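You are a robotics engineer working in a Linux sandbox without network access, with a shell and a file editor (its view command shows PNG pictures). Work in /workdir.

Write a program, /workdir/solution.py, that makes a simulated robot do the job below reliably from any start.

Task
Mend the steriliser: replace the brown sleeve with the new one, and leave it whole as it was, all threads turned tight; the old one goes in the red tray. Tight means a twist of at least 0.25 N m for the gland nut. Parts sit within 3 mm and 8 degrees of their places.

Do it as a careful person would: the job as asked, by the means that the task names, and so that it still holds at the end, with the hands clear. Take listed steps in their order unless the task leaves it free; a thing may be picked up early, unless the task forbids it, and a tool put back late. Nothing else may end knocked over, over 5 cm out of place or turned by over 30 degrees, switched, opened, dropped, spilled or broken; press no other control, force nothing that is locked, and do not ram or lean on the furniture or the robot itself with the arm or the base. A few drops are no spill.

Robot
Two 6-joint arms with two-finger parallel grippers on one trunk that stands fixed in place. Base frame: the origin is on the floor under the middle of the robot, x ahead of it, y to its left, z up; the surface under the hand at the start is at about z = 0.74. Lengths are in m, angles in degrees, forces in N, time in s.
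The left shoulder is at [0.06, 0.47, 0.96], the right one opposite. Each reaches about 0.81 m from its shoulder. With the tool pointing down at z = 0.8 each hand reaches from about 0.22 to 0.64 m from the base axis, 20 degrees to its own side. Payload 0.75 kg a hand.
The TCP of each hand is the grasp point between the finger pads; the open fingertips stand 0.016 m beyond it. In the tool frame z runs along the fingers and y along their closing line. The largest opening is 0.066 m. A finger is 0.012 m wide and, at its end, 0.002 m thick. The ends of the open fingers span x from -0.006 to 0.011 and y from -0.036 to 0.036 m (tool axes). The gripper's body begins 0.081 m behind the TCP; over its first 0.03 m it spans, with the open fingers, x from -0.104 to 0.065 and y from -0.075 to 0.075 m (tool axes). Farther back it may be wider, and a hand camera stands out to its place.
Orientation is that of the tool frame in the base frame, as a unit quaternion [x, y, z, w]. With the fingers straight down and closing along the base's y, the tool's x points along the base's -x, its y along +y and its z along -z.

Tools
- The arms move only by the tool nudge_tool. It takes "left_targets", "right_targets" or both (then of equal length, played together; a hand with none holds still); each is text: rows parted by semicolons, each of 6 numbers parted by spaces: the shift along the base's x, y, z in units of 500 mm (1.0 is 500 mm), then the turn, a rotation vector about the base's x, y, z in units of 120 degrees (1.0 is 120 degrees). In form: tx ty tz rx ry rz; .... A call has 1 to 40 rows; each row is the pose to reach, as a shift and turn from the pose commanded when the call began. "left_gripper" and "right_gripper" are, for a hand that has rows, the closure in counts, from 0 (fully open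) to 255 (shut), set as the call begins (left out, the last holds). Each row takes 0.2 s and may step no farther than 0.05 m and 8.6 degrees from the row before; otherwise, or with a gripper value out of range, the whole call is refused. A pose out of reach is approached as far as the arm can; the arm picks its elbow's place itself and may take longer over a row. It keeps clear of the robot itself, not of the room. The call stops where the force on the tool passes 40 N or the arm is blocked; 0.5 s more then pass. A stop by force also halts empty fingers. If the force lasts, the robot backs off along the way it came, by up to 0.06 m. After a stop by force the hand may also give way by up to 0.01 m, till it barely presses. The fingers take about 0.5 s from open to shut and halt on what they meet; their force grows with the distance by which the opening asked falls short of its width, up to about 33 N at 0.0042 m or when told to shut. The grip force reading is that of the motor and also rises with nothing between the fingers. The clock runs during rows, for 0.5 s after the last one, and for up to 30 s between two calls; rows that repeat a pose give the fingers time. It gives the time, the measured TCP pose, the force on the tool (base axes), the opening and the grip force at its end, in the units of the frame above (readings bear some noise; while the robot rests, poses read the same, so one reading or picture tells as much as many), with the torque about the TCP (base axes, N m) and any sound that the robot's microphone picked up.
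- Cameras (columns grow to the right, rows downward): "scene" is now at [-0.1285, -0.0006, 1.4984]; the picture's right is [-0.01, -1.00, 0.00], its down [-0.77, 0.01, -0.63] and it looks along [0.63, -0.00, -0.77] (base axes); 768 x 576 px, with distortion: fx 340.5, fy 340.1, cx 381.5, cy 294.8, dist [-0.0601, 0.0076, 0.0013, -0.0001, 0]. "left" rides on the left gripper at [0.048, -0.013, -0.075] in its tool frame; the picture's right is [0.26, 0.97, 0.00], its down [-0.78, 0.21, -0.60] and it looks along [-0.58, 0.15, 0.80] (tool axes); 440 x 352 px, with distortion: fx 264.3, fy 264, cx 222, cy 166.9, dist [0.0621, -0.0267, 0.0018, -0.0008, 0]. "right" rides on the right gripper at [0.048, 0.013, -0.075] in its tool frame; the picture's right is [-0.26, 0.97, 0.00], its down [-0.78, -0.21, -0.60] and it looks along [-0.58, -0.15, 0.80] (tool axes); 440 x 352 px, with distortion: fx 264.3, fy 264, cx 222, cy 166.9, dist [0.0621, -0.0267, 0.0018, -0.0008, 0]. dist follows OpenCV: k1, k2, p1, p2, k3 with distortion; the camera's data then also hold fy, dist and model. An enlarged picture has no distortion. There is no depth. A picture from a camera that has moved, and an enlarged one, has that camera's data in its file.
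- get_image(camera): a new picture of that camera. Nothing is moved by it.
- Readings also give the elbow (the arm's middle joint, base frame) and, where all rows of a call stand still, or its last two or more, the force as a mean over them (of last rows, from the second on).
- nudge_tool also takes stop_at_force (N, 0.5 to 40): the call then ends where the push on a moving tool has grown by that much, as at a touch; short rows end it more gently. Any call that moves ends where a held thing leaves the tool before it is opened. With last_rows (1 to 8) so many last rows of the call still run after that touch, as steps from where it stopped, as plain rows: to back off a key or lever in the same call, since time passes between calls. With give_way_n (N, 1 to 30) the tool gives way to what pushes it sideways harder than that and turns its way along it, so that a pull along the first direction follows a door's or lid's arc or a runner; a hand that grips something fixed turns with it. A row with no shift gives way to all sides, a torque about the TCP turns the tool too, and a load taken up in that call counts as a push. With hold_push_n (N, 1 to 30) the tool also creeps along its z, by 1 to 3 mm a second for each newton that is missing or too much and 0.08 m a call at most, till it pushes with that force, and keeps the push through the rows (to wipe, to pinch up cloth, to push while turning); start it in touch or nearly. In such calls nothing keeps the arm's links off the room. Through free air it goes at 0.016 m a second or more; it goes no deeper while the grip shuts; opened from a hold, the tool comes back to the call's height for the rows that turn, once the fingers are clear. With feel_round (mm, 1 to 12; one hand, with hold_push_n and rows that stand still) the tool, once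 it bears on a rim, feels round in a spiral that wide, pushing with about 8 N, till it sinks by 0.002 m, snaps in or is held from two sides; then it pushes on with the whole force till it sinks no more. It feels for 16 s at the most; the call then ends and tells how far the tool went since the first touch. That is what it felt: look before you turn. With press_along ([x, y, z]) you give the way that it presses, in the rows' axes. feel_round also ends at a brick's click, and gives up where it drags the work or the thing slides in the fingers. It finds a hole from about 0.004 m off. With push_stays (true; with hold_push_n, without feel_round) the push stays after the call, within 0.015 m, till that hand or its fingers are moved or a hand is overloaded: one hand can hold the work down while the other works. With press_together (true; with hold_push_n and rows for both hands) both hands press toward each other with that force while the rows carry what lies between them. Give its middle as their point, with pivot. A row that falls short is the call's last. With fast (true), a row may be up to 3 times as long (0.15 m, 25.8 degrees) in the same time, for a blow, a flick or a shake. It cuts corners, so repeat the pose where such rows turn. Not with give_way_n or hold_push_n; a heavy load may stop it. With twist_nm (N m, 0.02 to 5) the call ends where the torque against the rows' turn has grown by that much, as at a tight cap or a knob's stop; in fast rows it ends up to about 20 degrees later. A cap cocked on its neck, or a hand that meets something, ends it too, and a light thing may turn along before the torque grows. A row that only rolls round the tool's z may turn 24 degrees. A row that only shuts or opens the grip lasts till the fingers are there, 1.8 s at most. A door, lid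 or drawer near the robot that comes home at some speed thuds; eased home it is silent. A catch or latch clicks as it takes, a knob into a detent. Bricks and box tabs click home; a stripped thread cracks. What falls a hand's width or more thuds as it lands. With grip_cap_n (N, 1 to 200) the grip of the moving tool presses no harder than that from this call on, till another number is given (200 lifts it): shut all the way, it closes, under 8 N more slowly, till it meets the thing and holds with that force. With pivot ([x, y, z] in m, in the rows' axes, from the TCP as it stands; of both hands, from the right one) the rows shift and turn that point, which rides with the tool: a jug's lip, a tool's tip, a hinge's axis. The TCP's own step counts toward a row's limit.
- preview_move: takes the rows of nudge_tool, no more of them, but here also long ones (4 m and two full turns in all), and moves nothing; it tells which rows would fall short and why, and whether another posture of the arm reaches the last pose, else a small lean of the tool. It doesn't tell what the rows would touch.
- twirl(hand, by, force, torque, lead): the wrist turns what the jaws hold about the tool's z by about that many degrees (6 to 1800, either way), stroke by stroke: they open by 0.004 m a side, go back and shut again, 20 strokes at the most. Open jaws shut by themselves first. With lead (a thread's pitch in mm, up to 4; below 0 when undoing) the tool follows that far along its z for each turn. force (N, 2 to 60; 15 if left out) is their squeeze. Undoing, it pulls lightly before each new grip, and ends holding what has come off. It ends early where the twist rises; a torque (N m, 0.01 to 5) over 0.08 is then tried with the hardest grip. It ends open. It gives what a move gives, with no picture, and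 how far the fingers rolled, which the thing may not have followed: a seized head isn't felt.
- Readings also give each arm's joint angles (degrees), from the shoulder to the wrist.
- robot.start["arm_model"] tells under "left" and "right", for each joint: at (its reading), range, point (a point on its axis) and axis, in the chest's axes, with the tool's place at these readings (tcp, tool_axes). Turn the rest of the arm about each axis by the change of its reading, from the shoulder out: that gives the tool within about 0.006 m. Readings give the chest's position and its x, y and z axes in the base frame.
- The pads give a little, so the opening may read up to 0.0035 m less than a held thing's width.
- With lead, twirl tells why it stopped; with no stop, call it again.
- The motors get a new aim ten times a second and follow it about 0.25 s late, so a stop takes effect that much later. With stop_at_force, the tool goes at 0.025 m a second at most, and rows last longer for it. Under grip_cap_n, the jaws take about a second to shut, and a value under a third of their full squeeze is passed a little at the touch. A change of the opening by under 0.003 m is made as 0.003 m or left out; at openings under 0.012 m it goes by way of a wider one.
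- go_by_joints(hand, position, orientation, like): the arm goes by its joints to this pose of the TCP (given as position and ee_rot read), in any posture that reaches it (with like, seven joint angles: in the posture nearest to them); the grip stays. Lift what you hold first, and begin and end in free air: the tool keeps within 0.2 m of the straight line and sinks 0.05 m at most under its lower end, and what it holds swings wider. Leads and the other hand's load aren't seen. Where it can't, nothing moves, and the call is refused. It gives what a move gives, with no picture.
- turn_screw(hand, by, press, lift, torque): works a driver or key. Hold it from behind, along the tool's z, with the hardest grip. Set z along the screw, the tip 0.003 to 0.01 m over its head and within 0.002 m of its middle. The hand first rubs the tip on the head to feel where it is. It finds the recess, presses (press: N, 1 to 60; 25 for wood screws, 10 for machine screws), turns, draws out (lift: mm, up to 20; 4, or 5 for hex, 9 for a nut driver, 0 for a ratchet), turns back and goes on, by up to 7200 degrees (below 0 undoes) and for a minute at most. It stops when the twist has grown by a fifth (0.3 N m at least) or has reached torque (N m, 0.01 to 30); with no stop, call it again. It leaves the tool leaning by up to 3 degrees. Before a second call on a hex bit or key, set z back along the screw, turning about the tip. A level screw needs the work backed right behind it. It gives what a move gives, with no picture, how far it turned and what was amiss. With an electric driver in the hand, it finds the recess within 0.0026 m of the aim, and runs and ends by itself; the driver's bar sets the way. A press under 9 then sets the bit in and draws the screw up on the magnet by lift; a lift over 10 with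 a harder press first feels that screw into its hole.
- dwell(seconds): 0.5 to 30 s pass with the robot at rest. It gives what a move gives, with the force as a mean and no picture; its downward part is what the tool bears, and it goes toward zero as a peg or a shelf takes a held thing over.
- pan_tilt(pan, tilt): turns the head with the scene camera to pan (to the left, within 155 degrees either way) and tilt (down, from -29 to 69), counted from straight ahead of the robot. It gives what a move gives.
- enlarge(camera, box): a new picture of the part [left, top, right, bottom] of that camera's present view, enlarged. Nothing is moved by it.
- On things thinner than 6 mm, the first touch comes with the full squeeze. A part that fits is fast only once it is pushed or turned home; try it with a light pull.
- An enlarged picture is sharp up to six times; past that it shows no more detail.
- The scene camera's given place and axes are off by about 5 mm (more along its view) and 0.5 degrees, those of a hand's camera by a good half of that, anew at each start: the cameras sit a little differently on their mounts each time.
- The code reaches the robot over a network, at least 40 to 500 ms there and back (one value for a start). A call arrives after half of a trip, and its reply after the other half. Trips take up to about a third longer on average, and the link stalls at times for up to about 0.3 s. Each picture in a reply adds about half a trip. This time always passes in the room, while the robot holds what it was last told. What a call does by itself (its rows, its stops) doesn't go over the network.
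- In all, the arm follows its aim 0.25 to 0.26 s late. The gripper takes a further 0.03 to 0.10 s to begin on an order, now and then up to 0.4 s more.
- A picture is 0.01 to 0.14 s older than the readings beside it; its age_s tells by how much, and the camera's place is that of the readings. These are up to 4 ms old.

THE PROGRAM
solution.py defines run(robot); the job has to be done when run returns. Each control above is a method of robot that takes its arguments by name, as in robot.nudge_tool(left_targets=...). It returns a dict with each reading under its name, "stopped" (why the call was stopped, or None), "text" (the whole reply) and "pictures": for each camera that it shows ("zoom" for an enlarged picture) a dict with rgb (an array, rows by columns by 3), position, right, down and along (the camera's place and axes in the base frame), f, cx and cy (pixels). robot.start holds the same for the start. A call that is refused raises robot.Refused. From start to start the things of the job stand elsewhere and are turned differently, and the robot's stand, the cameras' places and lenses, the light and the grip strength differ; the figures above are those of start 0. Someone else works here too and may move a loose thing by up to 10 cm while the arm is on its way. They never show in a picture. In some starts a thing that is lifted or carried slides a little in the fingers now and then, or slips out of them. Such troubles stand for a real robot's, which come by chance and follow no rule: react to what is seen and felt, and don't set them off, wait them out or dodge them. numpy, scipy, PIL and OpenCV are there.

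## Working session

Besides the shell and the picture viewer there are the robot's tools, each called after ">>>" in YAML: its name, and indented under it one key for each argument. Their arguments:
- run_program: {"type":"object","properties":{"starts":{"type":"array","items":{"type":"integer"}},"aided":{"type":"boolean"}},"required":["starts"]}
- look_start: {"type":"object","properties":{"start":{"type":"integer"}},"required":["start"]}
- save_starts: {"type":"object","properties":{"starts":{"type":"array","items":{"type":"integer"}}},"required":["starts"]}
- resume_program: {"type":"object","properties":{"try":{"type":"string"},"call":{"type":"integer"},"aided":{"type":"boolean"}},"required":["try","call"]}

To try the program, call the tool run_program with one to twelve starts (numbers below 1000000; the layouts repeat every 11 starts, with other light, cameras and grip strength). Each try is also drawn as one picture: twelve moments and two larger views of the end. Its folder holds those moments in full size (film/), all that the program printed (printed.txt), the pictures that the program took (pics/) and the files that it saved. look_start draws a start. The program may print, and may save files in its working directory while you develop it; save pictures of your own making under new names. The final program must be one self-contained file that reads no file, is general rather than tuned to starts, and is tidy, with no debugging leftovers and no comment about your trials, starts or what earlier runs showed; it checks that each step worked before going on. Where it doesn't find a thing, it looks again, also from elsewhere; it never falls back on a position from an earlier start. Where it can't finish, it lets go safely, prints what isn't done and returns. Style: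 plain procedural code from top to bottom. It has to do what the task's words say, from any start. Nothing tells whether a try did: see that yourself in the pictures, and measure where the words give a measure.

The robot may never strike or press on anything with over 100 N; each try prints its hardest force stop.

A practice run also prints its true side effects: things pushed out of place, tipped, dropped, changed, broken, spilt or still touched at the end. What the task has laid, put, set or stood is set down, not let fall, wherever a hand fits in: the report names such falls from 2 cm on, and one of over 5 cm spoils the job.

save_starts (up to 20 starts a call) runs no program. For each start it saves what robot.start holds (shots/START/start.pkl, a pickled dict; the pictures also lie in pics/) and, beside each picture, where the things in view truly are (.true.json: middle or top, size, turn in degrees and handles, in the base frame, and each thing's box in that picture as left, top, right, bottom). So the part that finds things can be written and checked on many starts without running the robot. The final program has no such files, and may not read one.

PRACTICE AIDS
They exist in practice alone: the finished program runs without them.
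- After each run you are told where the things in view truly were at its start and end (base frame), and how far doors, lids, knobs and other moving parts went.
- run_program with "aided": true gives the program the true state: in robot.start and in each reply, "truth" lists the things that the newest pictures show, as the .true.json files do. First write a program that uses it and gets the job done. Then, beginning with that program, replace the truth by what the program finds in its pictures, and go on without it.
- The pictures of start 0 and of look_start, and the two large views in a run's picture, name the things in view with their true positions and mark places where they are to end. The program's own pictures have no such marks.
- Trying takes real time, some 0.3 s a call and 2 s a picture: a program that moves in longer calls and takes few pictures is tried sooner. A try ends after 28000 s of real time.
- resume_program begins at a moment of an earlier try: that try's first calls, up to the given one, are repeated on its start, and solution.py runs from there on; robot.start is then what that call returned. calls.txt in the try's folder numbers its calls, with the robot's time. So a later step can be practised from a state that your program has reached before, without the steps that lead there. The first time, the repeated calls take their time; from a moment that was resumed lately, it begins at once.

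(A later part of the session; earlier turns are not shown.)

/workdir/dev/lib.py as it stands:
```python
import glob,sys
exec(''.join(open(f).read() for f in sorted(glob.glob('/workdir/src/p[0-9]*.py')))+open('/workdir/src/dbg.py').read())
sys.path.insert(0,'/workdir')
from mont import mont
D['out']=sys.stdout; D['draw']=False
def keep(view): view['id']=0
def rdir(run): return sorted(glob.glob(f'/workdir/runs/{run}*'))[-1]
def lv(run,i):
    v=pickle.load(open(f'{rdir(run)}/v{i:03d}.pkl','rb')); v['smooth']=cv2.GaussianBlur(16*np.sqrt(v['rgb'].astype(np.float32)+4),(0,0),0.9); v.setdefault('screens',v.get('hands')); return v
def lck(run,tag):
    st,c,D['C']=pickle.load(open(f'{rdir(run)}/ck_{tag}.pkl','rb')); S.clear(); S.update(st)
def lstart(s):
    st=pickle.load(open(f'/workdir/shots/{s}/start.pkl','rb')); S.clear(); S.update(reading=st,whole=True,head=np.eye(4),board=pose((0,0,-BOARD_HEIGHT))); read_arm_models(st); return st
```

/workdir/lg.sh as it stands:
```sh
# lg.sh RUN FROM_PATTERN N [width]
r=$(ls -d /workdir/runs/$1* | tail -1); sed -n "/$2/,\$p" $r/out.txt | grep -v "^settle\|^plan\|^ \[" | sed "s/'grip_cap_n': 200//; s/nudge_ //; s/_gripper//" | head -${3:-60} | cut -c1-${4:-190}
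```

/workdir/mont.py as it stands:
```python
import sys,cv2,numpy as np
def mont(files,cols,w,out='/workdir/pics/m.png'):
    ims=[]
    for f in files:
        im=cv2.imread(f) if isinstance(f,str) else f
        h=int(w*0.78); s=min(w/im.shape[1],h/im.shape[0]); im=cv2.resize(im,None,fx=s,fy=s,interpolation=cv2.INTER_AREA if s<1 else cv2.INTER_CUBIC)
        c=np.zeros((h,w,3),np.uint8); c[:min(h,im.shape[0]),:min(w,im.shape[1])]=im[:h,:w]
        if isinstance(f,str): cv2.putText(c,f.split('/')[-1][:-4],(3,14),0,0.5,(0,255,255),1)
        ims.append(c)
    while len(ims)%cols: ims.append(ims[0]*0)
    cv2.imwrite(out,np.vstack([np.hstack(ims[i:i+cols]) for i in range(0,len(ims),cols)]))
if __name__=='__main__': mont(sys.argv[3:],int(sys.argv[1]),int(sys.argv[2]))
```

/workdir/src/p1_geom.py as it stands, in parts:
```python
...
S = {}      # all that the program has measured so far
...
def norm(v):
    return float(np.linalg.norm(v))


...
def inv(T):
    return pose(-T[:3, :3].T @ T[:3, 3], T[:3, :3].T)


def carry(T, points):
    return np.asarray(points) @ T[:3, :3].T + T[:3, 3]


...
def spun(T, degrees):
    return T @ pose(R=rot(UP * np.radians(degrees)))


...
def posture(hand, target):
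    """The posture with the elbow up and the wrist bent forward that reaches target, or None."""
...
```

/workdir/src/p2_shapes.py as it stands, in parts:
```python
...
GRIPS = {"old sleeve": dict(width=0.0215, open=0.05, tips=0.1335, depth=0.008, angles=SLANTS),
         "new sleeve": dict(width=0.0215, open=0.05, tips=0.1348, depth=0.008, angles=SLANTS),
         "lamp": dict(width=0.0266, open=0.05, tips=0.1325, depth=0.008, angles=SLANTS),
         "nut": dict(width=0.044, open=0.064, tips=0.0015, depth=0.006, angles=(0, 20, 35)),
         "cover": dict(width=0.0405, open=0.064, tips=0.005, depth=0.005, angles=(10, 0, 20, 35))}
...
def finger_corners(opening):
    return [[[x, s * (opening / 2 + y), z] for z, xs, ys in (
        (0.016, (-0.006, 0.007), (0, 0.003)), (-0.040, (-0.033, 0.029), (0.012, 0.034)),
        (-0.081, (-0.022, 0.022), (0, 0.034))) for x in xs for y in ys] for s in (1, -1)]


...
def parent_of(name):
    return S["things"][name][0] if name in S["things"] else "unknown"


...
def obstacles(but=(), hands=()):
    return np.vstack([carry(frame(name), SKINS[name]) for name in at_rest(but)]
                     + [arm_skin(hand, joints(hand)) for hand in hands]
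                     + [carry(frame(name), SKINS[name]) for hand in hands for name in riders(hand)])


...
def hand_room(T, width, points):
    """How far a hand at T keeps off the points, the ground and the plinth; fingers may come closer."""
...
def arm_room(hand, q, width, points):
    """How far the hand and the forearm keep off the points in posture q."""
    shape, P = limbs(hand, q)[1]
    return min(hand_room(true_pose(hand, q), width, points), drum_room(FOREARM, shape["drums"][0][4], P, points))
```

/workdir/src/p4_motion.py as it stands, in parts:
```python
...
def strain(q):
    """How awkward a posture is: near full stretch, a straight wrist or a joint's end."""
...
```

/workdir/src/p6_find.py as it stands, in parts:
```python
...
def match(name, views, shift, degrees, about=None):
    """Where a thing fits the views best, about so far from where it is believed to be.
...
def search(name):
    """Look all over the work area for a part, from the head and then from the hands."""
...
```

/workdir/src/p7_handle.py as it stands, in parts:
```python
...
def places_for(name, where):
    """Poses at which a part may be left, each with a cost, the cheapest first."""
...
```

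```bash
cd /workdir && sh lg.sh 032_start50 "===== new sleeve" 75 200 | grep -v "^  #.*get_im"; grep -n "new sleeve" runs/032_start50/out.txt | head -20 | cut -c1-200
```

```text
===== new sleeve chamber
match chamber [(245, 499, 0.74)] 0.74 moved [ 0.01 -0.   -0.01  0.    0.    0.  ] 
match tray [(246, 176, 0.99)] 0.99 moved [-0.  0. -0.  0. -0.  0.] 
match new sleeve [(247, 175, 0.59)] 0.59 moved [-0.43 -0.11  0.05 -0.03  0.13  0.  ] 
confirm new sleeve 0.5921 0.9053
match lamp [(248, 124, 0.86)] 0.86 moved [-0.01  0.01 -0.    0.    0.    0.  ] 
confirm lamp 0.8571 0.9271
match nut [(249, 130, 0.56)] 0.56 moved [ 0.03 -0.01 -0.08  0.    0.01  0.  ] 
confirm nut 0.5582 1.0
match cover [(250, 121, 0.74)] 0.74 moved [-0.04 -0.    0.02 -0.01  0.06  0.  ] 
confirm cover 0.7426 0.9649
  #251 t458 l {'left': 61, } p [-214.1  330.4  360.5] F [-0.4, -1.4, 0.3] Tz 0.02 o 0.0504 0.2
travel left 1 0.0257 22
  #252 t464 l  p [ 52.9 144.  178.2] F [-3.6, 0.3, -0.6] Tz -0.04 o 0.0504 0.0
match new sleeve [(253, 138, 0.33)] 0.33 moved [ 8.11 -0.38  0.68  0.02  0.16  0.01] 
  #254 t466 l  p [ 62.9 122.8 156.8] F [-2.4, 0.7, -0.1] Tz -0.09 o 0.0504 0.1
match new sleeve [(255, 118, 0.14)] 0.14 moved [-7.97  0.62  0.09  0.01 -0.4  -0.02] 
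TROUBLE the new sleeve is not where it was
CHECKPOINT t255 255
  #256 t469 l  p [ 61.8 157.1 198.7] F [0.8, -0.2, -2.1] Tz 0.01 o 0.0504 0.0
  #257 t470 go_by_ l  p [ 62.  157.2 199.2] F [-1.5, 0.4, -0.8] Tz 0.03 o 0.0504 0.0
  #258 t471 go_by_ r  p [-216.5 -553.   358.5] F [-0.3, 0.2, -1.0] Tz 0.0 o 0.0504 0.0
travel left 1 0.0434 22
  #259 t477 l  p [-214.7  327.3  361.6] F [1.9, -0.6, 2.2] Tz 0.01 o 0.0504 0.0
match chamber [(260, 499, 0.75)] 0.75 moved [ 0.01  0.   -0.01  0.    0.   -0.01] 
match tray [(261, 176, 0.99)] 0.99 moved [-0.  0. -0.  0. -0.  0.] 
match new sleeve [(262, 175, 0.58)] 0.58 moved [-0.37 -0.04  0.06 -0.    0.1   0.01] 
confirm new sleeve 0.5793 0.9042
match lamp [(263, 124, 0.84)] 0.84 moved [ 0.02  0.01  0.    0.   -0.01 -0.  ] 
confirm lamp 0.8439 0.8805
match nut [(264, 130, 0.56)] 0.56 moved [ 0.04  0.03 -0.07 -0.    0.01  0.  ] 
confirm nut 0.5556 1.0
match cover [(265, 123, 0.75)] 0.75 moved [-0.02 -0.    0.01 -0.01  0.07  0.  ] 
confirm cover 0.75 0.9562
  #266 t484 l {'left': 61, } p [-215.4  328.   359.8] F [0.6, -0.7, 1.1] Tz -0.02 o 0.0504 0.0
travel left 1 0.0257 22
  #267 t490 l  p [ 54.2 147.9 176.3] F [-6.1, 1.1, -1.2] Tz 0.04 o 0.0504 0.1
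match new sleeve [(268, 145, 0.37)] 0.37 moved [ 8.51  0.61  1.02 -0.05  0.19  0.  ] 
  #269 t493 l  p [ 63.3 124.  157.5] F [-5.9, 1.4, -1.1] Tz 0.02 o 0.0504 0.0
match new sleeve [(270, 119, 0.1)] 0.1 moved [-7.65  0.49  0.11  0.02 -0.44 -0.03] 
TROUBLE the new sleeve is not where it was
CHECKPOINT t270 270
  #271 t496 l  p [ 62.5 157.7 203.8] F [0.2, 0.1, -1.7] Tz -0.06 o 0.0504 0.1
  #272 t496 go_by_ l  p [ 62.7 157.7 204.1] F [0.4, -0.1, -1.0] Tz 0.01 o 0.0504 0.0
  #273 t497 go_by_ r  p [-216.2 -553.2  358.9] F [-0.7, -0.2, 0.2] Tz -0.02 o 0.0504 0.1
travel left 1 0.0477 22
  #274 t503 l  p [-214.   328.5  360.6] F [0.2, -0.2, 1.9] Tz -0.01 o 0.0504 0.0
match chamber [(275, 499, 0.75)] 0.75 moved [ 0.01  0.01 -0.01  0.    0.    0.01] 
match tray [(276, 176, 0.98)] 0.98 moved [-0. -0. -0.  0. -0. -0.] 
match new sleeve [(277, 175, 0.59)] 0.59 moved [-0.37 -0.23  0.07 -0.08  0.1  -0.01] 
confirm new sleeve 0.5916 0.8861
match lamp [(278, 124, 0.85)] 0.85 moved [ 0.05 -0.   -0.   -0.   -0.02 -0.  ] 
confirm lamp 0.8479 0.8751
match nut [(279, 130, 0.55)] 0.55 moved [ 0.06  0.04 -0.06 -0.    0.01  0.  ] 
confirm nut 0.5487 1.0
match cover [(280, 123, 0.74)] 0.74 moved [-0.03 -0.01  0.01 -0.01  0.06  0.  ] 
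confirm cover 0.735 0.9554
  #281 t511 l {'left': 61, } p [-214.5  329.   359.2] F [0.1, -0.6, 0.5] Tz 0.0 o 0.0504 0.2
travel left 1 0.0257 22
  #282 t517 l  p [ 49.9 143.1 175.6] F [-4.1, 0.3, -0.7] Tz -0.07 o 0.0504 0.1
match new sleeve [(283, 135, 0.34)] 0.34 moved [ 8.93  3.03 -0.49 -0.22 -0.64 -0.09] 
  #284 t519 l  p [ 63.  127.1 155. ] F [-1.2, 0.5, -0.7] Tz -0.06 o 0.0504 0.0
match new sleeve [(285, 135, 0.36)] 0.36 moved [ 8.66 -2.53  1.39  0.18  0.88  0.1 ] 
  #286 t522 l  p [ 66.3 106.1 142. ] F [-3.5, 1.5, 0.2] Tz 0.0 o 0.0504 0.0 heard: thud
  #287 t524 l  p [ 65.4 105.9 140.2] F [-4.3, 1.5, 0.1] Tz 0.0 o 0.0504 0.0
  #288 t526 l {'left': 255, } p [ 65.7 105.1 140.7] F [-2.9, 0.6, -0.7] Tz 0.01 o 0.0 24.1
TROUBLE the fingers missed the new sleeve
CHECKPOINT t288 288
  #289 t528 l  p [ 66.6 104.8 141.8] F [0.1, 0.5, -0.1] Tz 0.02 o 0.0 24.3
  #290 t529 l {'left': 139, } p [ 66.5 104.8 141.8] F [1.9, 0.1, 0.0] Tz -0.04 o 0.0299 0.2
  #291 t532 l  p [ 66.6 137.5 184.1] F [2.3, -1.0, -0.6] Tz -0.06 o 0.0299 0.0
  #292 t532 go_by_ l  p [ 66.9 137.6 184.4] F [-0.3, -1.0, -0.3] Tz 0.04 o 0.0299 0.0
  #293 t533 go_by_ r  p [-216.2 -553.2  358.8] F [0.3, 0.5, 0.0] Tz -0.01 o 0.0504 0.1
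travel left 1 0.02 21
  #294 t539 l  p [-215.4  328.7  360.8] F [0.2, 0.0, 2.3] Tz -0.02 o 0.0299 0.1
77:cand new sleeve [1.9  1.89 1.85 1.58 1.55 1.54 1.53 1.46 1.39 1.38 1.38 1.37] [[  63.57  107.71   26.65  197.29]
89:match new sleeve [(47, 185, 0.55)] 0.55 moved [ 2.6  -1.54 -0.66 -0.06 -2.24 -0.43] 
90:confirm new sleeve 0.5535 0.249
93:match new sleeve [(47, 172, 0.38), (49, 217, 0.35)] 0.37 moved [-24.84  -5.78  -2.64  -1.13   6.74   0.16] 
94:confirm new sleeve 0.3663 0.25
101:match new sleeve [(53, 172, 0.52)] 0.52 moved [ 0.86  0.25 -0.66 -0.93  1.98 -0.12] 
102:confirm new sleeve 0.5195 0.25
138:match new sleeve [(80, 172, 0.58)] 0.58 moved [-0.99 -0.29 -0.84 -0.78  2.8   0.02] 
139:confirm new sleeve 0.5819 0.8185
146:match new sleeve [(84, 172, 0.58)] 0.58 moved [-1.35 -0.36 -0.12 -0.18  0.54 -0.01] 
147:confirm new sleeve 0.582 0.8833
189:match new sleeve [(116, 172, 0.58)] 0.58 moved [-1.87 -0.67 -0.21 -0.25  0.68 -0.01] 
190:confirm new sleeve 0.5786 0.8211
199:match new sleeve [(121, 174, 0.56)] 0.56 moved [-2.21 -0.69 -0.26 -0.23  0.85  0.  ] 
200:confirm new sleeve 0.5644 0.8348
308:match new sleeve [(205, 175, 0.6)] 0.6 moved [-1.68 -0.66 -0.16 -0.15  0.66  0.01] 
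309:confirm new sleeve 0.5981 0.8868
322:match new sleeve [(212, 175, 0.59)] 0.59 moved [-1.19 -0.38 -0.06 -0.14  0.41 -0.01] 
323:confirm new sleeve 0.5943 0.8807
361:match new sleeve [(241, 175, 0.59)] 0.59 moved [-0.68 -0.27  0.01 -0.08  0.22 -0.  ] 
```

```bash
cd /workdir && cat > dev/t17.py <<'EOF'
exec(open('/workdir/dev/lib.py').read())
import glob,os
for s,name,where in ((46,'old sleeve','tray'),(52,'nut','aside'),(53,'nut','aside')):
    run='032_start%d'%s
    tag=sorted(os.path.basename(f)[3:-4] for f in glob.glob(rdir(run)+'/ck_t*.pkl'))[0]
    lck(run,tag); hand=parent_of(name); grip=inv(S['things'][name][1])
    print(s,tag,hand,'grip p',grip[:3,3]*1000,'z',grip[:3,2],'tips',carry(grip,np.vstack(finger_corners(.044)))[:,2].min()*1000)
    pts=obstacles(but=[name])
    for c,place in places_for(name,where)[:3]:
        rows=[]
        for turn in range(0,360,10):
            T=spun(place,turn)@grip; q=posture(hand,T)
            if strain(q)<np.inf and abs(T[2,1])<.5 and T[2,2]<.1: rows.append((turn,round(strain(q),1),round(hand_room(T,GRIPS[name]['open'],pts)*1000,1),round(arm_room(hand,q,GRIPS[name]['open'],pts)*1000,1),round(T[0,2],2)))
        print('  ',c,place[:3,3]*1000,rows[:8])
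EOF
python3 dev/t17.py; grep -h "match nut" runs/032_start52/out.txt | tail -9 | head -2;  grep -h "match nut" runs/032_start53/out.txt | tail -9 | head -2
```

```text
46 t225 left grip p [ -7.12  -1.06 149.82] z [ 0.77  0.01 -0.64] tips 134.73492806844803
   0 [-103.41 -193.87   15.19] []
   0 [  42.59 -193.94   15.17] [(0, 0.7, np.float64(10.8), np.float64(10.8), np.float64(0.61)), (10, 0.8, np.float64(9.6), np.float64(9.6), np.float64(0.61)), (20, 1.2, np.float64(4.0), np.float64(4.0), np.float64(0.61)), (30, 5.8, np.float64(3.9), np.float64(3.9), np.float64(0.61)), (340, 0.5, np.float64(6.3), np.float64(6.3), np.float64(0.61)), (350, 0.5, np.float64(9.5), np.float64(9.5), np.float64(0.61))]
52 t201 right grip p [ 2.58 -0.14 13.13] z [ 0.01 -0.01 -1.  ] tips -3.1919461337710353
   0.48 [-160.  120.    0.] [(0, 0.4, np.float64(0.1), np.float64(0.1), np.float64(0.01)), (10, 0.4, np.float64(-14.5), np.float64(-14.5), np.float64(0.01)), (20, 0.3, np.float64(-18.4), np.float64(-18.4), np.float64(0.02)), (30, 0.3, np.float64(-17.7), np.float64(-17.7), np.float64(0.02)), (40, 0.2, np.float64(-18.3), np.float64(-18.3), np.float64(0.02)), (50, 0.2, np.float64(-16.5), np.float64(-16.5), np.float64(0.02)), (60, 0.1, np.float64(-7.1), np.float64(-7.1), np.float64(0.01)), (70, 0.1, np.float64(7.5), np.float64(7.5), np.float64(0.01))]
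   0.8699742495876226 [-160.   90.    0.] [(0, 0.2, np.float64(8.7), np.float64(8.7), np.float64(0.01)), (10, 0.2, np.float64(8.7), np.float64(8.7), np.float64(0.01)), (20, 0.1, np.float64(-2.2), np.float64(-2.2), np.float64(0.02)), (30, 0.1, np.float64(-3.2), np.float64(-3.2), np.float64(0.02)), (40, 0.0, np.float64(0.5), np.float64(0.5), np.float64(0.02)), (50, 0.0, np.float64(0.4), np.float64(0.4), np.float64(0.02)), (60, 0.0, np.float64(-2.9), np.float64(-2.9), np.float64(0.01)), (70, 0.0, np.float64(0.3), np.float64(0.3), np.float64(0.01))]
   1.1631915494260627 [-130.   90.    0.] [(0, 0.2, np.float64(4.1), np.float64(4.1), np.float64(0.01)), (10, 0.1, np.float64(8.7), np.float64(8.7), np.float64(0.01)), (20, 0.1, np.float64(6.2), np.float64(6.2), np.float64(0.02)), (30, 0.1, np.float64(-8.4), np.float64(-8.4), np.float64(0.02)), (40, 0.0, np.float64(-18.9), np.float64(-18.9), np.float64(0.02)), (50, 0.0, np.float64(-18.5), np.float64(-18.5), np.float64(0.02)), (60, 0.0, np.float64(-17.6), np.float64(-17.6), np.float64(0.01)), (70, 0.0, np.float64(-19.4), np.float64(-19.4), np.float64(0.01))]
53 t196 left grip p [-0.29  0.16 14.48] z [ 0.04  0.01 -1.  ] tips -1.9251816028025732
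   1.8482700947112938 [-130.    0.    0.] [(0, 0.2, np.float64(-7.1), np.float64(-7.1), np.float64(0.04)), (10, 0.2, np.float64(-12.2), np.float64(-12.2), np.float64(0.03)), (20, 0.3, np.float64(-20.8), np.float64(-20.8), np.float64(0.03)), (30, 0.4, np.float64(-24.6), np.float64(-24.6), np.float64(0.03)), (40, 0.5, np.float64(-24.2), np.float64(-24.2), np.float64(0.02)), (50, 0.6, np.float64(-24.3), np.float64(-24.3), np.float64(0.02)), (60, 0.7, np.float64(-26.6), np.float64(-26.6), np.float64(0.01)), (70, 0.8, np.float64(-24.7), np.float64(-24.7), np.float64(0.01))]
   3.2 [-20. 300. -10.] [(0, 0.1, np.float64(10.0), np.float64(10.0), np.float64(0.04)), (10, 0.1, np.float64(10.0), np.float64(10.0), np.float64(0.03)), (20, 0.1, np.float64(10.0), np.float64(10.0), np.float64(0.03)), (30, 0.2, np.float64(10.0), np.float64(10.0), np.float64(0.03)), (40, 0.2, np.float64(10.0), np.float64(10.0), np.float64(0.02)), (50, 0.3, np.float64(10.0), np.float64(10.0), np.float64(0.02)), (60, 0.3, np.float64(10.0), np.float64(10.0), np.float64(0.01)), (70, 0.4, np.float64(10.0), np.float64(10.0), np.float64(0.01))]
   3.24 [-90. 310. -10.] [(0, 0.9, np.float64(10.0), np.float64(10.0), np.float64(0.04)), (10, 0.9, np.float64(10.0), np.float64(10.0), np.float64(0.03)), (20, 0.9, np.float64(10.0), np.float64(10.0), np.float64(0.03)), (30, 0.8, np.float64(10.0), np.float64(10.0), np.float64(0.03)), (40, 0.8, np.float64(10.0), np.float64(10.0), np.float64(0.02)), (50, 0.8, np.float64(10.0), np.float64(10.0), np.float64(0.02)), (60, 0.9, np.float64(10.0), np.float64(10.0), np.float64(0.01)), (70, 0.9, np.float64(10.0), np.float64(10.0), np.float64(0.01))]
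match nut [(200, 55, 0.69), (201, 207, 0.5)] 0.54 moved [ 2.47  1.15  4.44 -0.04 -0.93 -0.01] 
match nut [(206, 53, 0.64), (207, 198, 0.48)] 0.52 moved [-0.34 -0.62 -0.49 -0.2  -0.24 -0.01] 
match nut [(195, 38, 0.34), (196, 206, 0.67)] 0.62 moved [ 0.24  0.    3.03 -1.77 -1.13  0.  ] 
match nut [(202, 45, 0.69), (203, 199, 0.66)] 0.67 moved [-0.07  0.28  0.06  0.08  0.15 -0.01] 
```

```bash
cd /workdir && for s in 45 49; do echo == $s; grep -n -B9 -A1 "TROUBLE" runs/032_start$s/out.txt | grep -v "settle" | cut -c1-170; done; sh lg.sh 032_start49 "CHECKPOINT t" 70 170 | grep -v "^  #\|match \(chamber\|tray\|lamp\|cover\|new\)\|confirm \(lamp\|cover\|new\)" | head -50
```

```text
== 45
438-match nut [(285, 165, 0.57)] 0.57 moved [ 0.06  0.05 -0.09 -0.01  0.01 -0.  ] 
439-confirm nut 0.5697 1.0
440-match cover [(286, 150, 0.64)] 0.64 moved [-0.09 -0.02  0.11 -0.01  0.09  0.  ] 
441-confirm cover 0.6412 1.0
442-plan nut chamber left 0 0 3.3906 3.2307 [  9.22  16.58 127.67   3.    36.4   -1.23]
443-  #287 t624 nudge_ l {'left_gripper': 7, 'grip_cap_n': 200} p [-124.9  327.8  360.3] F [0.6, -1.3, 0.4] Tz 0.02 o 0.0644 0.0
444-travel left 1 0.0151 12
445-  #288 t628 nudge_ l  p [-17.9 303.1  61.5] F [0.0, 0.5, -0.7] Tz 0.0 o 0.0644 0.0
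446-match nut [(289, 267, 0.0)] 0.0 moved [ 0.   -0.01  0.    0.    0.   -0.  ] 
447:TROUBLE the nut is not where it was
448-CHECKPOINT t289 289
== 49
505-confirm nut 0.4789 1.0
506-match cover [(327, 162, 0.6)] 0.6 moved [-0.09 -0.01  0.12 -0.    0.09  0.  ] 
507-confirm cover 0.6022 1.0
508-plan nut chamber left 0 0 4.827 3.8308 [ 69.51  47.09  67.99  -2.43  64.09 -95.21]
509-  #328 t668 nudge_ l {'left_gripper': 7, 'grip_cap_n': 200} p [-118.5  426.8  360.4] F [0.8, 0.7, 1.3] Tz -0.03 o 0.0646 0.0
510-travel left 2 0.0029 22
511-  #329 t676 nudge_ l  p [-122.5  -17.3  116.1] F [-2.6, 7.7, 0.5] Tz 0.01 o 0.0646 0.0
512-  #330 t678 nudge_ l  p [-135.2  -24.9   60.3] F [1.3, -2.1, 1.2] Tz 0.04 o 0.0646 0.0
513-match nut [(331, 230, 0.0)] 0.0 moved [ 0.04 -0.05 -0.    0.    0.    0.  ] 
514:TROUBLE the nut is not where it was
515-CHECKPOINT t331 331
--
539- [ -42.69 -361.24    0.    304.5 ]]
540-match nut [(342, 220, 0.63)] 0.63 moved [ 1.52  0.87 -1.32  0.63  0.65  0.26] 
541-confirm nut 0.627 1.0
542-travel right 1 0.1276 9
543-  #343 t705 nudge_ r  p [-209.4 -279.9  258.1] F [2.6, 2.9, 2.6] Tz 0.03 o 0.0498 0.1
544-match nut [(342, 169, 0.5), (344, 175, 0.56)] 0.53 moved [ 0.02 -0.48 -0.71 -2.78  0.56  0.03] 
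545-confirm nut 0.5296 1.0
546-match cover [(345, 162, 0.61)] 0.61 moved [-0.09 -0.02  0.11  0.    0.1   0.  ] 
547-confirm cover 0.6107 1.0
548:TROUBLE the nut cannot be reached
549-CHECKPOINT t345 345
CHECKPOINT t331 331
travel left 1 0.0074 19
match nut [(340, 171, 0.0)] 0.0 moved [ 0.04  0.02  0.    0.   -0.   -0.  ] 
confirm nut 0.0006 0.0034
cand nut [1.9  1.73 1.5  1.48 1.18 1.16 0.   0.   0.   0.   0.   0.  ] [[-141.71  -95.64    0.    347.82]
match nut [(342, 220, 0.63)] 0.63 moved [ 1.52  0.87 -1.32  0.63  0.65  0.26] 
confirm nut 0.627 1.0
travel right 1 0.1276 9
match nut [(342, 169, 0.5), (344, 175, 0.56)] 0.53 moved [ 0.02 -0.48 -0.71 -2.78  0.56  0.03] 
confirm nut 0.5296 1.0
TROUBLE the nut cannot be reached
CHECKPOINT t345 345
travel right 1 0.1247 9
match nut [(352, 169, 0.45)] 0.45 moved [ 0.06 -0.28 -0.03  0.02  0.01 -0.  ] 
confirm nut 0.4507 1.0
travel left 1 0.0037 21
match nut [(357, 226, 0.5)] 0.5 moved [-2.68  0.85 -0.29  0.3  -0.01  0.  ] 
match nut [(359, 227, 0.49)] 0.49 moved [-2.7   0.63  0.47 -0.04 -0.42 -0.  ] 
match nut [(369, 0, 0.0), (370, 212, 0.65)] 0.65 moved [ 1.65  0.6   2.06  0.32 -1.78 -0.04] 
travel left 7 0.0024 25
match nut [(373, 61, 0.13), (374, 230, 0.64)] 0.53 moved [ 0.93  1.04 -1.65 -0.08  0.05 -0.  ] 
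travel right 1 0.0106 13
match nut [(376, 236, 0.52), (377, 108, 0.73)] 0.59 moved [ 1.62 -0.61  1.19 -0.98 -1.19 -0.01] 
match nut [(382, 236, 0.51), (383, 102, 0.77)] 0.59 moved [ 0.04 -0.01  0.31 -0.01 -0.45 -0.  ] 
line up nut [ 0.9  -1.16  4.59 -0.63  0.13  0.  ]
```

```bash
cd /workdir && python3 - <<'EOF'
import glob,re,collections,numpy as np
np.set_printoptions(precision=2,suppress=True,linewidth=200)
C=collections.defaultdict(list); SP=collections.defaultdict(list)
for f in sorted(glob.glob('runs/032_start*/out.txt')):
    L=open(f).read().split('\n'); s=f[14:16]; step=''
    for i,l in enumerate(L):
        if l.startswith('====='): step=l[6:]
        m=re.match(r'confirm (.*) (\S+) (\S+)$',l)
        if m:
            views=eval(re.search(r'\[\(.*?\)\]',L[i-1]).group(0))
            if len(views)>1: print(s,m.group(1),views,m.group(3))
            else: C[m.group(1)].append((float(m.group(2)),float(m.group(3)),s,step))
        m=re.match(r'match (new sleeve|nut|cover|lamp|chamber) \[\((\d+), (\d+), (\S+)\)\] \S+ moved \[(.*?)\]',l)
        if m and L[i-1].startswith('  #') and 'F' in L[i-1] and not L[i+1].startswith(('confirm','match')):
            mv=np.array(m.group(5).split(),float); SP[m.group(1)].append((float(m.group(4)),round(np.linalg.norm(mv[:3]),1),s))
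for k,v in C.items():
    print(k,len(v),'lowest share',[(a[0],a[1],a[2]) for a in sorted(v)[:6]],'lowest marks',[(a[0],a[1],a[2],a[3][:9]) for a in sorted(v,key=lambda a:a[1])[:6]])
for k,v in SP.items(): print('spot',k,len(v),sorted(v)[:10],'largest',sorted(v,key=lambda a:-a[1])[:8])
print([a for a in C['old sleeve'] if 'old' in a[3]][1::3])
EOF
```

```text
44 new sleeve [(47, 256, 0.78), (49, 178, 0.62)] 0.9208
45 new sleeve [(47, 191, 0.68), (49, 190, 0.76)] 0.9829
45 nut [(299, 155, 0.57), (301, 225, 0.6)] 1.0
46 new sleeve [(47, 219, 0.73), (49, 187, 0.66)] 0.9807
47 new sleeve [(47, 220, 0.76), (49, 182, 0.6)] 0.9508
48 new sleeve [(47, 209, 0.64), (49, 182, 0.74)] 0.9204
49 new sleeve [(47, 264, 0.77), (49, 183, 0.71)] 0.9367
49 nut [(342, 169, 0.5), (344, 175, 0.56)] 1.0
50 new sleeve [(47, 172, 0.38), (49, 217, 0.35)] 0.25
50 new sleeve [(300, 178, 0.59), (302, 211, 0.64)] 0.7775
51 new sleeve [(47, 216, 0.6), (49, 228, 0.08)] 0.3086
51 new sleeve [(51, 169, 0.78), (53, 187, 0.78)] 0.8864
52 new sleeve [(47, 208, 0.73), (49, 179, 0.59)] 0.9307
53 new sleeve [(47, 267, 0.73), (49, 182, 0.67)] 0.9322
54 new sleeve [(47, 275, 0.83), (49, 181, 0.7)] 0.9427
new sleeve 117 lowest share [(0.1361, 0.0991, '50'), (0.5072, 0.3031, '54'), (0.5195, 0.25, '50'), (0.5362, 0.3016, '47'), (0.5535, 0.249, '50'), (0.5644, 0.8348, '50')] lowest marks [(0.6628, 0.0018, '50', 'new sleev'), (0.1361, 0.0991, '50', 'new sleev'), (0.5535, 0.249, '50', ''), (0.5195, 0.25, '50', 'cover asi'), (0.5803, 0.2969, '51', ''), (0.5362, 0.3016, '47', 'new sleev')]
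cover 148 lowest share [(0.5664, 1.0, '49'), (0.5715, 1.0, '49'), (0.5732, 0.9997, '44'), (0.5734, 1.0, '52'), (0.5756, 1.0, '49'), (0.5758, 1.0, '52')] lowest marks [(0.7709, 0.2501, '50', 'cover asi'), (0.7689, 0.3142, '46', 'cover asi'), (0.6949, 0.4915, '45', 'cover asi'), (0.7761, 0.5216, '44', 'cover cha'), (0.6517, 0.5253, '47', 'cover asi'), (0.6665, 0.5328, '48', 'cover cha')]
lamp 112 lowest share [(0.6462, 0.3282, '44'), (0.6596, 0.5357, '45'), (0.6699, 0.3293, '54'), (0.675, 0.3308, '47'), (0.6774, 0.5022, '45'), (0.6841, 0.3, '52')] lowest marks [(0.7059, 0.2743, '46', 'lamp asid'), (0.7105, 0.2823, '48', 'lamp cham'), (0.6841, 0.3, '52', 'lamp asid'), (0.6939, 0.3136, '54', 'lamp cham'), (0.7006, 0.3145, '44', 'lamp cham'), (0.6883, 0.3263, '48', 'lamp asid')]
nut 78 lowest share [(0.0006, 0.0034, '49'), (0.0185, 0.0124, '45'), (0.4507, 1.0, '49'), (0.4569, 1.0, '54'), (0.4588, 1.0, '49'), (0.4591, 1.0, '49')] lowest marks [(0.0006, 0.0034, '49', 'nut chamb'), (0.0185, 0.0124, '45', 'nut chamb'), (0.7382, 1.0, '44', 'nut aside'), (0.5691, 1.0, '44', 'nut aside'), (0.5191, 1.0, '44', 'old sleev'), (0.4987, 1.0, '44', 'old sleev')]
old sleeve 24 lowest share [(0.608, 0.238, '49'), (0.6598, 0.2377, '47'), (0.6654, 0.2068, '51'), (0.734, 0.2569, '50'), (0.7421, 0.2112, '46'), (0.7508, 0.1876, '45')] lowest marks [(0.7508, 0.1876, '45', 'old sleev'), (0.798, 0.1972, '54', 'old sleev'), (0.812, 0.2001, '48', 'old sleev'), (0.6654, 0.2068, '51', 'old sleev'), (0.7421, 0.2112, '46', 'old sleev'), (0.6598, 0.2377, '47', 'old sleev')]
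spot chamber 84 [(0.4, np.float64(1.6), '48'), (0.44, np.float64(1.6), '52'), (0.46, np.float64(0.7), '45'), (0.46, np.float64(1.3), '44'), (0.46, np.float64(1.7), '48'), (0.47, np.float64(1.5), '47'), (0.47, np.float64(1.9), '46'), (0.48, np.float64(0.7), '49'), (0.48, np.float64(0.9), '44'), (0.48, np.float64(1.2), '53')] largest [(0.55, np.float64(2.5), '50'), (0.58, np.float64(2.3), '52'), (0.51, np.float64(2.2), '46'), (0.61, np.float64(2.2), '52'), (0.49, np.float64(2.1), '44'), (0.49, np.float64(2.1), '46'), (0.52, np.float64(2.1), '46'), (0.53, np.float64(2.0), '45')]
spot new sleeve 20 [(0.1, np.float64(7.7), '50'), (0.14, np.float64(8.0), '50'), (0.33, np.float64(8.1), '50'), (0.34, np.float64(9.4), '50'), (0.36, np.float64(9.1), '50'), (0.37, np.float64(8.6), '50'), (0.5, np.float64(1.0), '44'), (0.55, np.float64(0.3), '44'), (0.64, np.float64(2.7), '54'), (0.65, np.float64(2.0), '47')] largest [(0.34, np.float64(9.4), '50'), (0.36, np.float64(9.1), '50'), (0.37, np.float64(8.6), '50'), (0.33, np.float64(8.1), '50'), (0.14, np.float64(8.0), '50'), (0.1, np.float64(7.7), '50'), (0.73, np.float64(3.6), '49'), (0.73, np.float64(3.2), '49')]
spot nut 16 [(0.0, np.float64(0.0), '45'), (0.0, np.float64(0.1), '49'), (0.45, np.float64(2.1), '48'), (0.46, np.float64(1.2), '51'), (0.46, np.float64(2.2), '44'), (0.47, np.float64(3.1), '54'), (0.48, np.float64(1.6), '47'), (0.49, np.float64(2.8), '48'), (0.49, np.float64(2.8), '49'), (0.5, np.float64(1.2), '51')] largest [(0.47, np.float64(3.1), '54'), (0.49, np.float64(2.8), '48'), (0.5, np.float64(2.8), '49'), (0.49, np.float64(2.8), '49'), (0.54, np.float64(2.5), '54'), (0.46, np.float64(2.2), '44'), (0.45, np.float64(2.1), '48'), (0.5, np.float64(1.8), '47')]
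spot lamp 14 [(0.48, np.float64(0.7), '44'), (0.49, np.float64(2.3), '49'), (0.52, np.float64(1.2), '51'), (0.52, np.float64(2.5), '48'), (0.54, np.float64(1.2), '51'), (0.55, np.float64(2.1), '48'), (0.68, np.float64(2.8), '45'), (0.71, np.float64(2.8), '47'), (0.75, np.float64(2.5), '54'), (0.75, np.float64(4.2), '49')] largest [(0.75, np.float64(4.4), '44'), (0.75, np.float64(4.2), '49'), (0.68, np.float64(2.8), '45'), (0.71, np.float64(2.8), '47'), (0.77, np.float64(2.7), '45'), (0.8, np.float64(2.6), '54'), (0.8, np.float64(2.5), '47'), (0.52, np.float64(2.5), '48')]
spot cover 14 [(0.61, np.float64(1.6), '45'), (0.62, np.float64(2.7), '49'), (0.63, np.float64(2.1), '54'), (0.65, np.float64(1.3), '44'), (0.66, np.float64(2.8), '49'), (0.67, np.float64(1.9), '45'), (0.71, np.float64(1.6), '44'), (0.71, np.float64(2.4), '54'), (0.73, np.float64(2.2), '48'), (0.76, np.float64(0.9), '51')] largest [(0.66, np.float64(2.8), '49'), (0.62, np.float64(2.7), '49'), (0.71, np.float64(2.4), '54'), (0.73, np.float64(2.2), '48'), (0.63, np.float64(2.1), '54'), (0.76, np.float64(2.0), '47'), (0.67, np.float64(1.9), '45'), (0.77, np.float64(1.9), '48')]
[(0.8207, 0.6783, '44', 'old sleeve tray'), (0.8362, 0.9002, '45', 'old sleeve tray'), (0.6598, 0.2377, '47', 'old sleeve tray'), (0.812, 0.2001, '48', 'old sleeve tray'), (0.608, 0.238, '49', 'old sleeve tray'), (0.734, 0.2569, '50', 'old sleeve tray'), (0.8794, 0.9471, '51', 'old sleeve tray'), (0.8347, 0.9491, '54', 'old sleeve tray')]
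```

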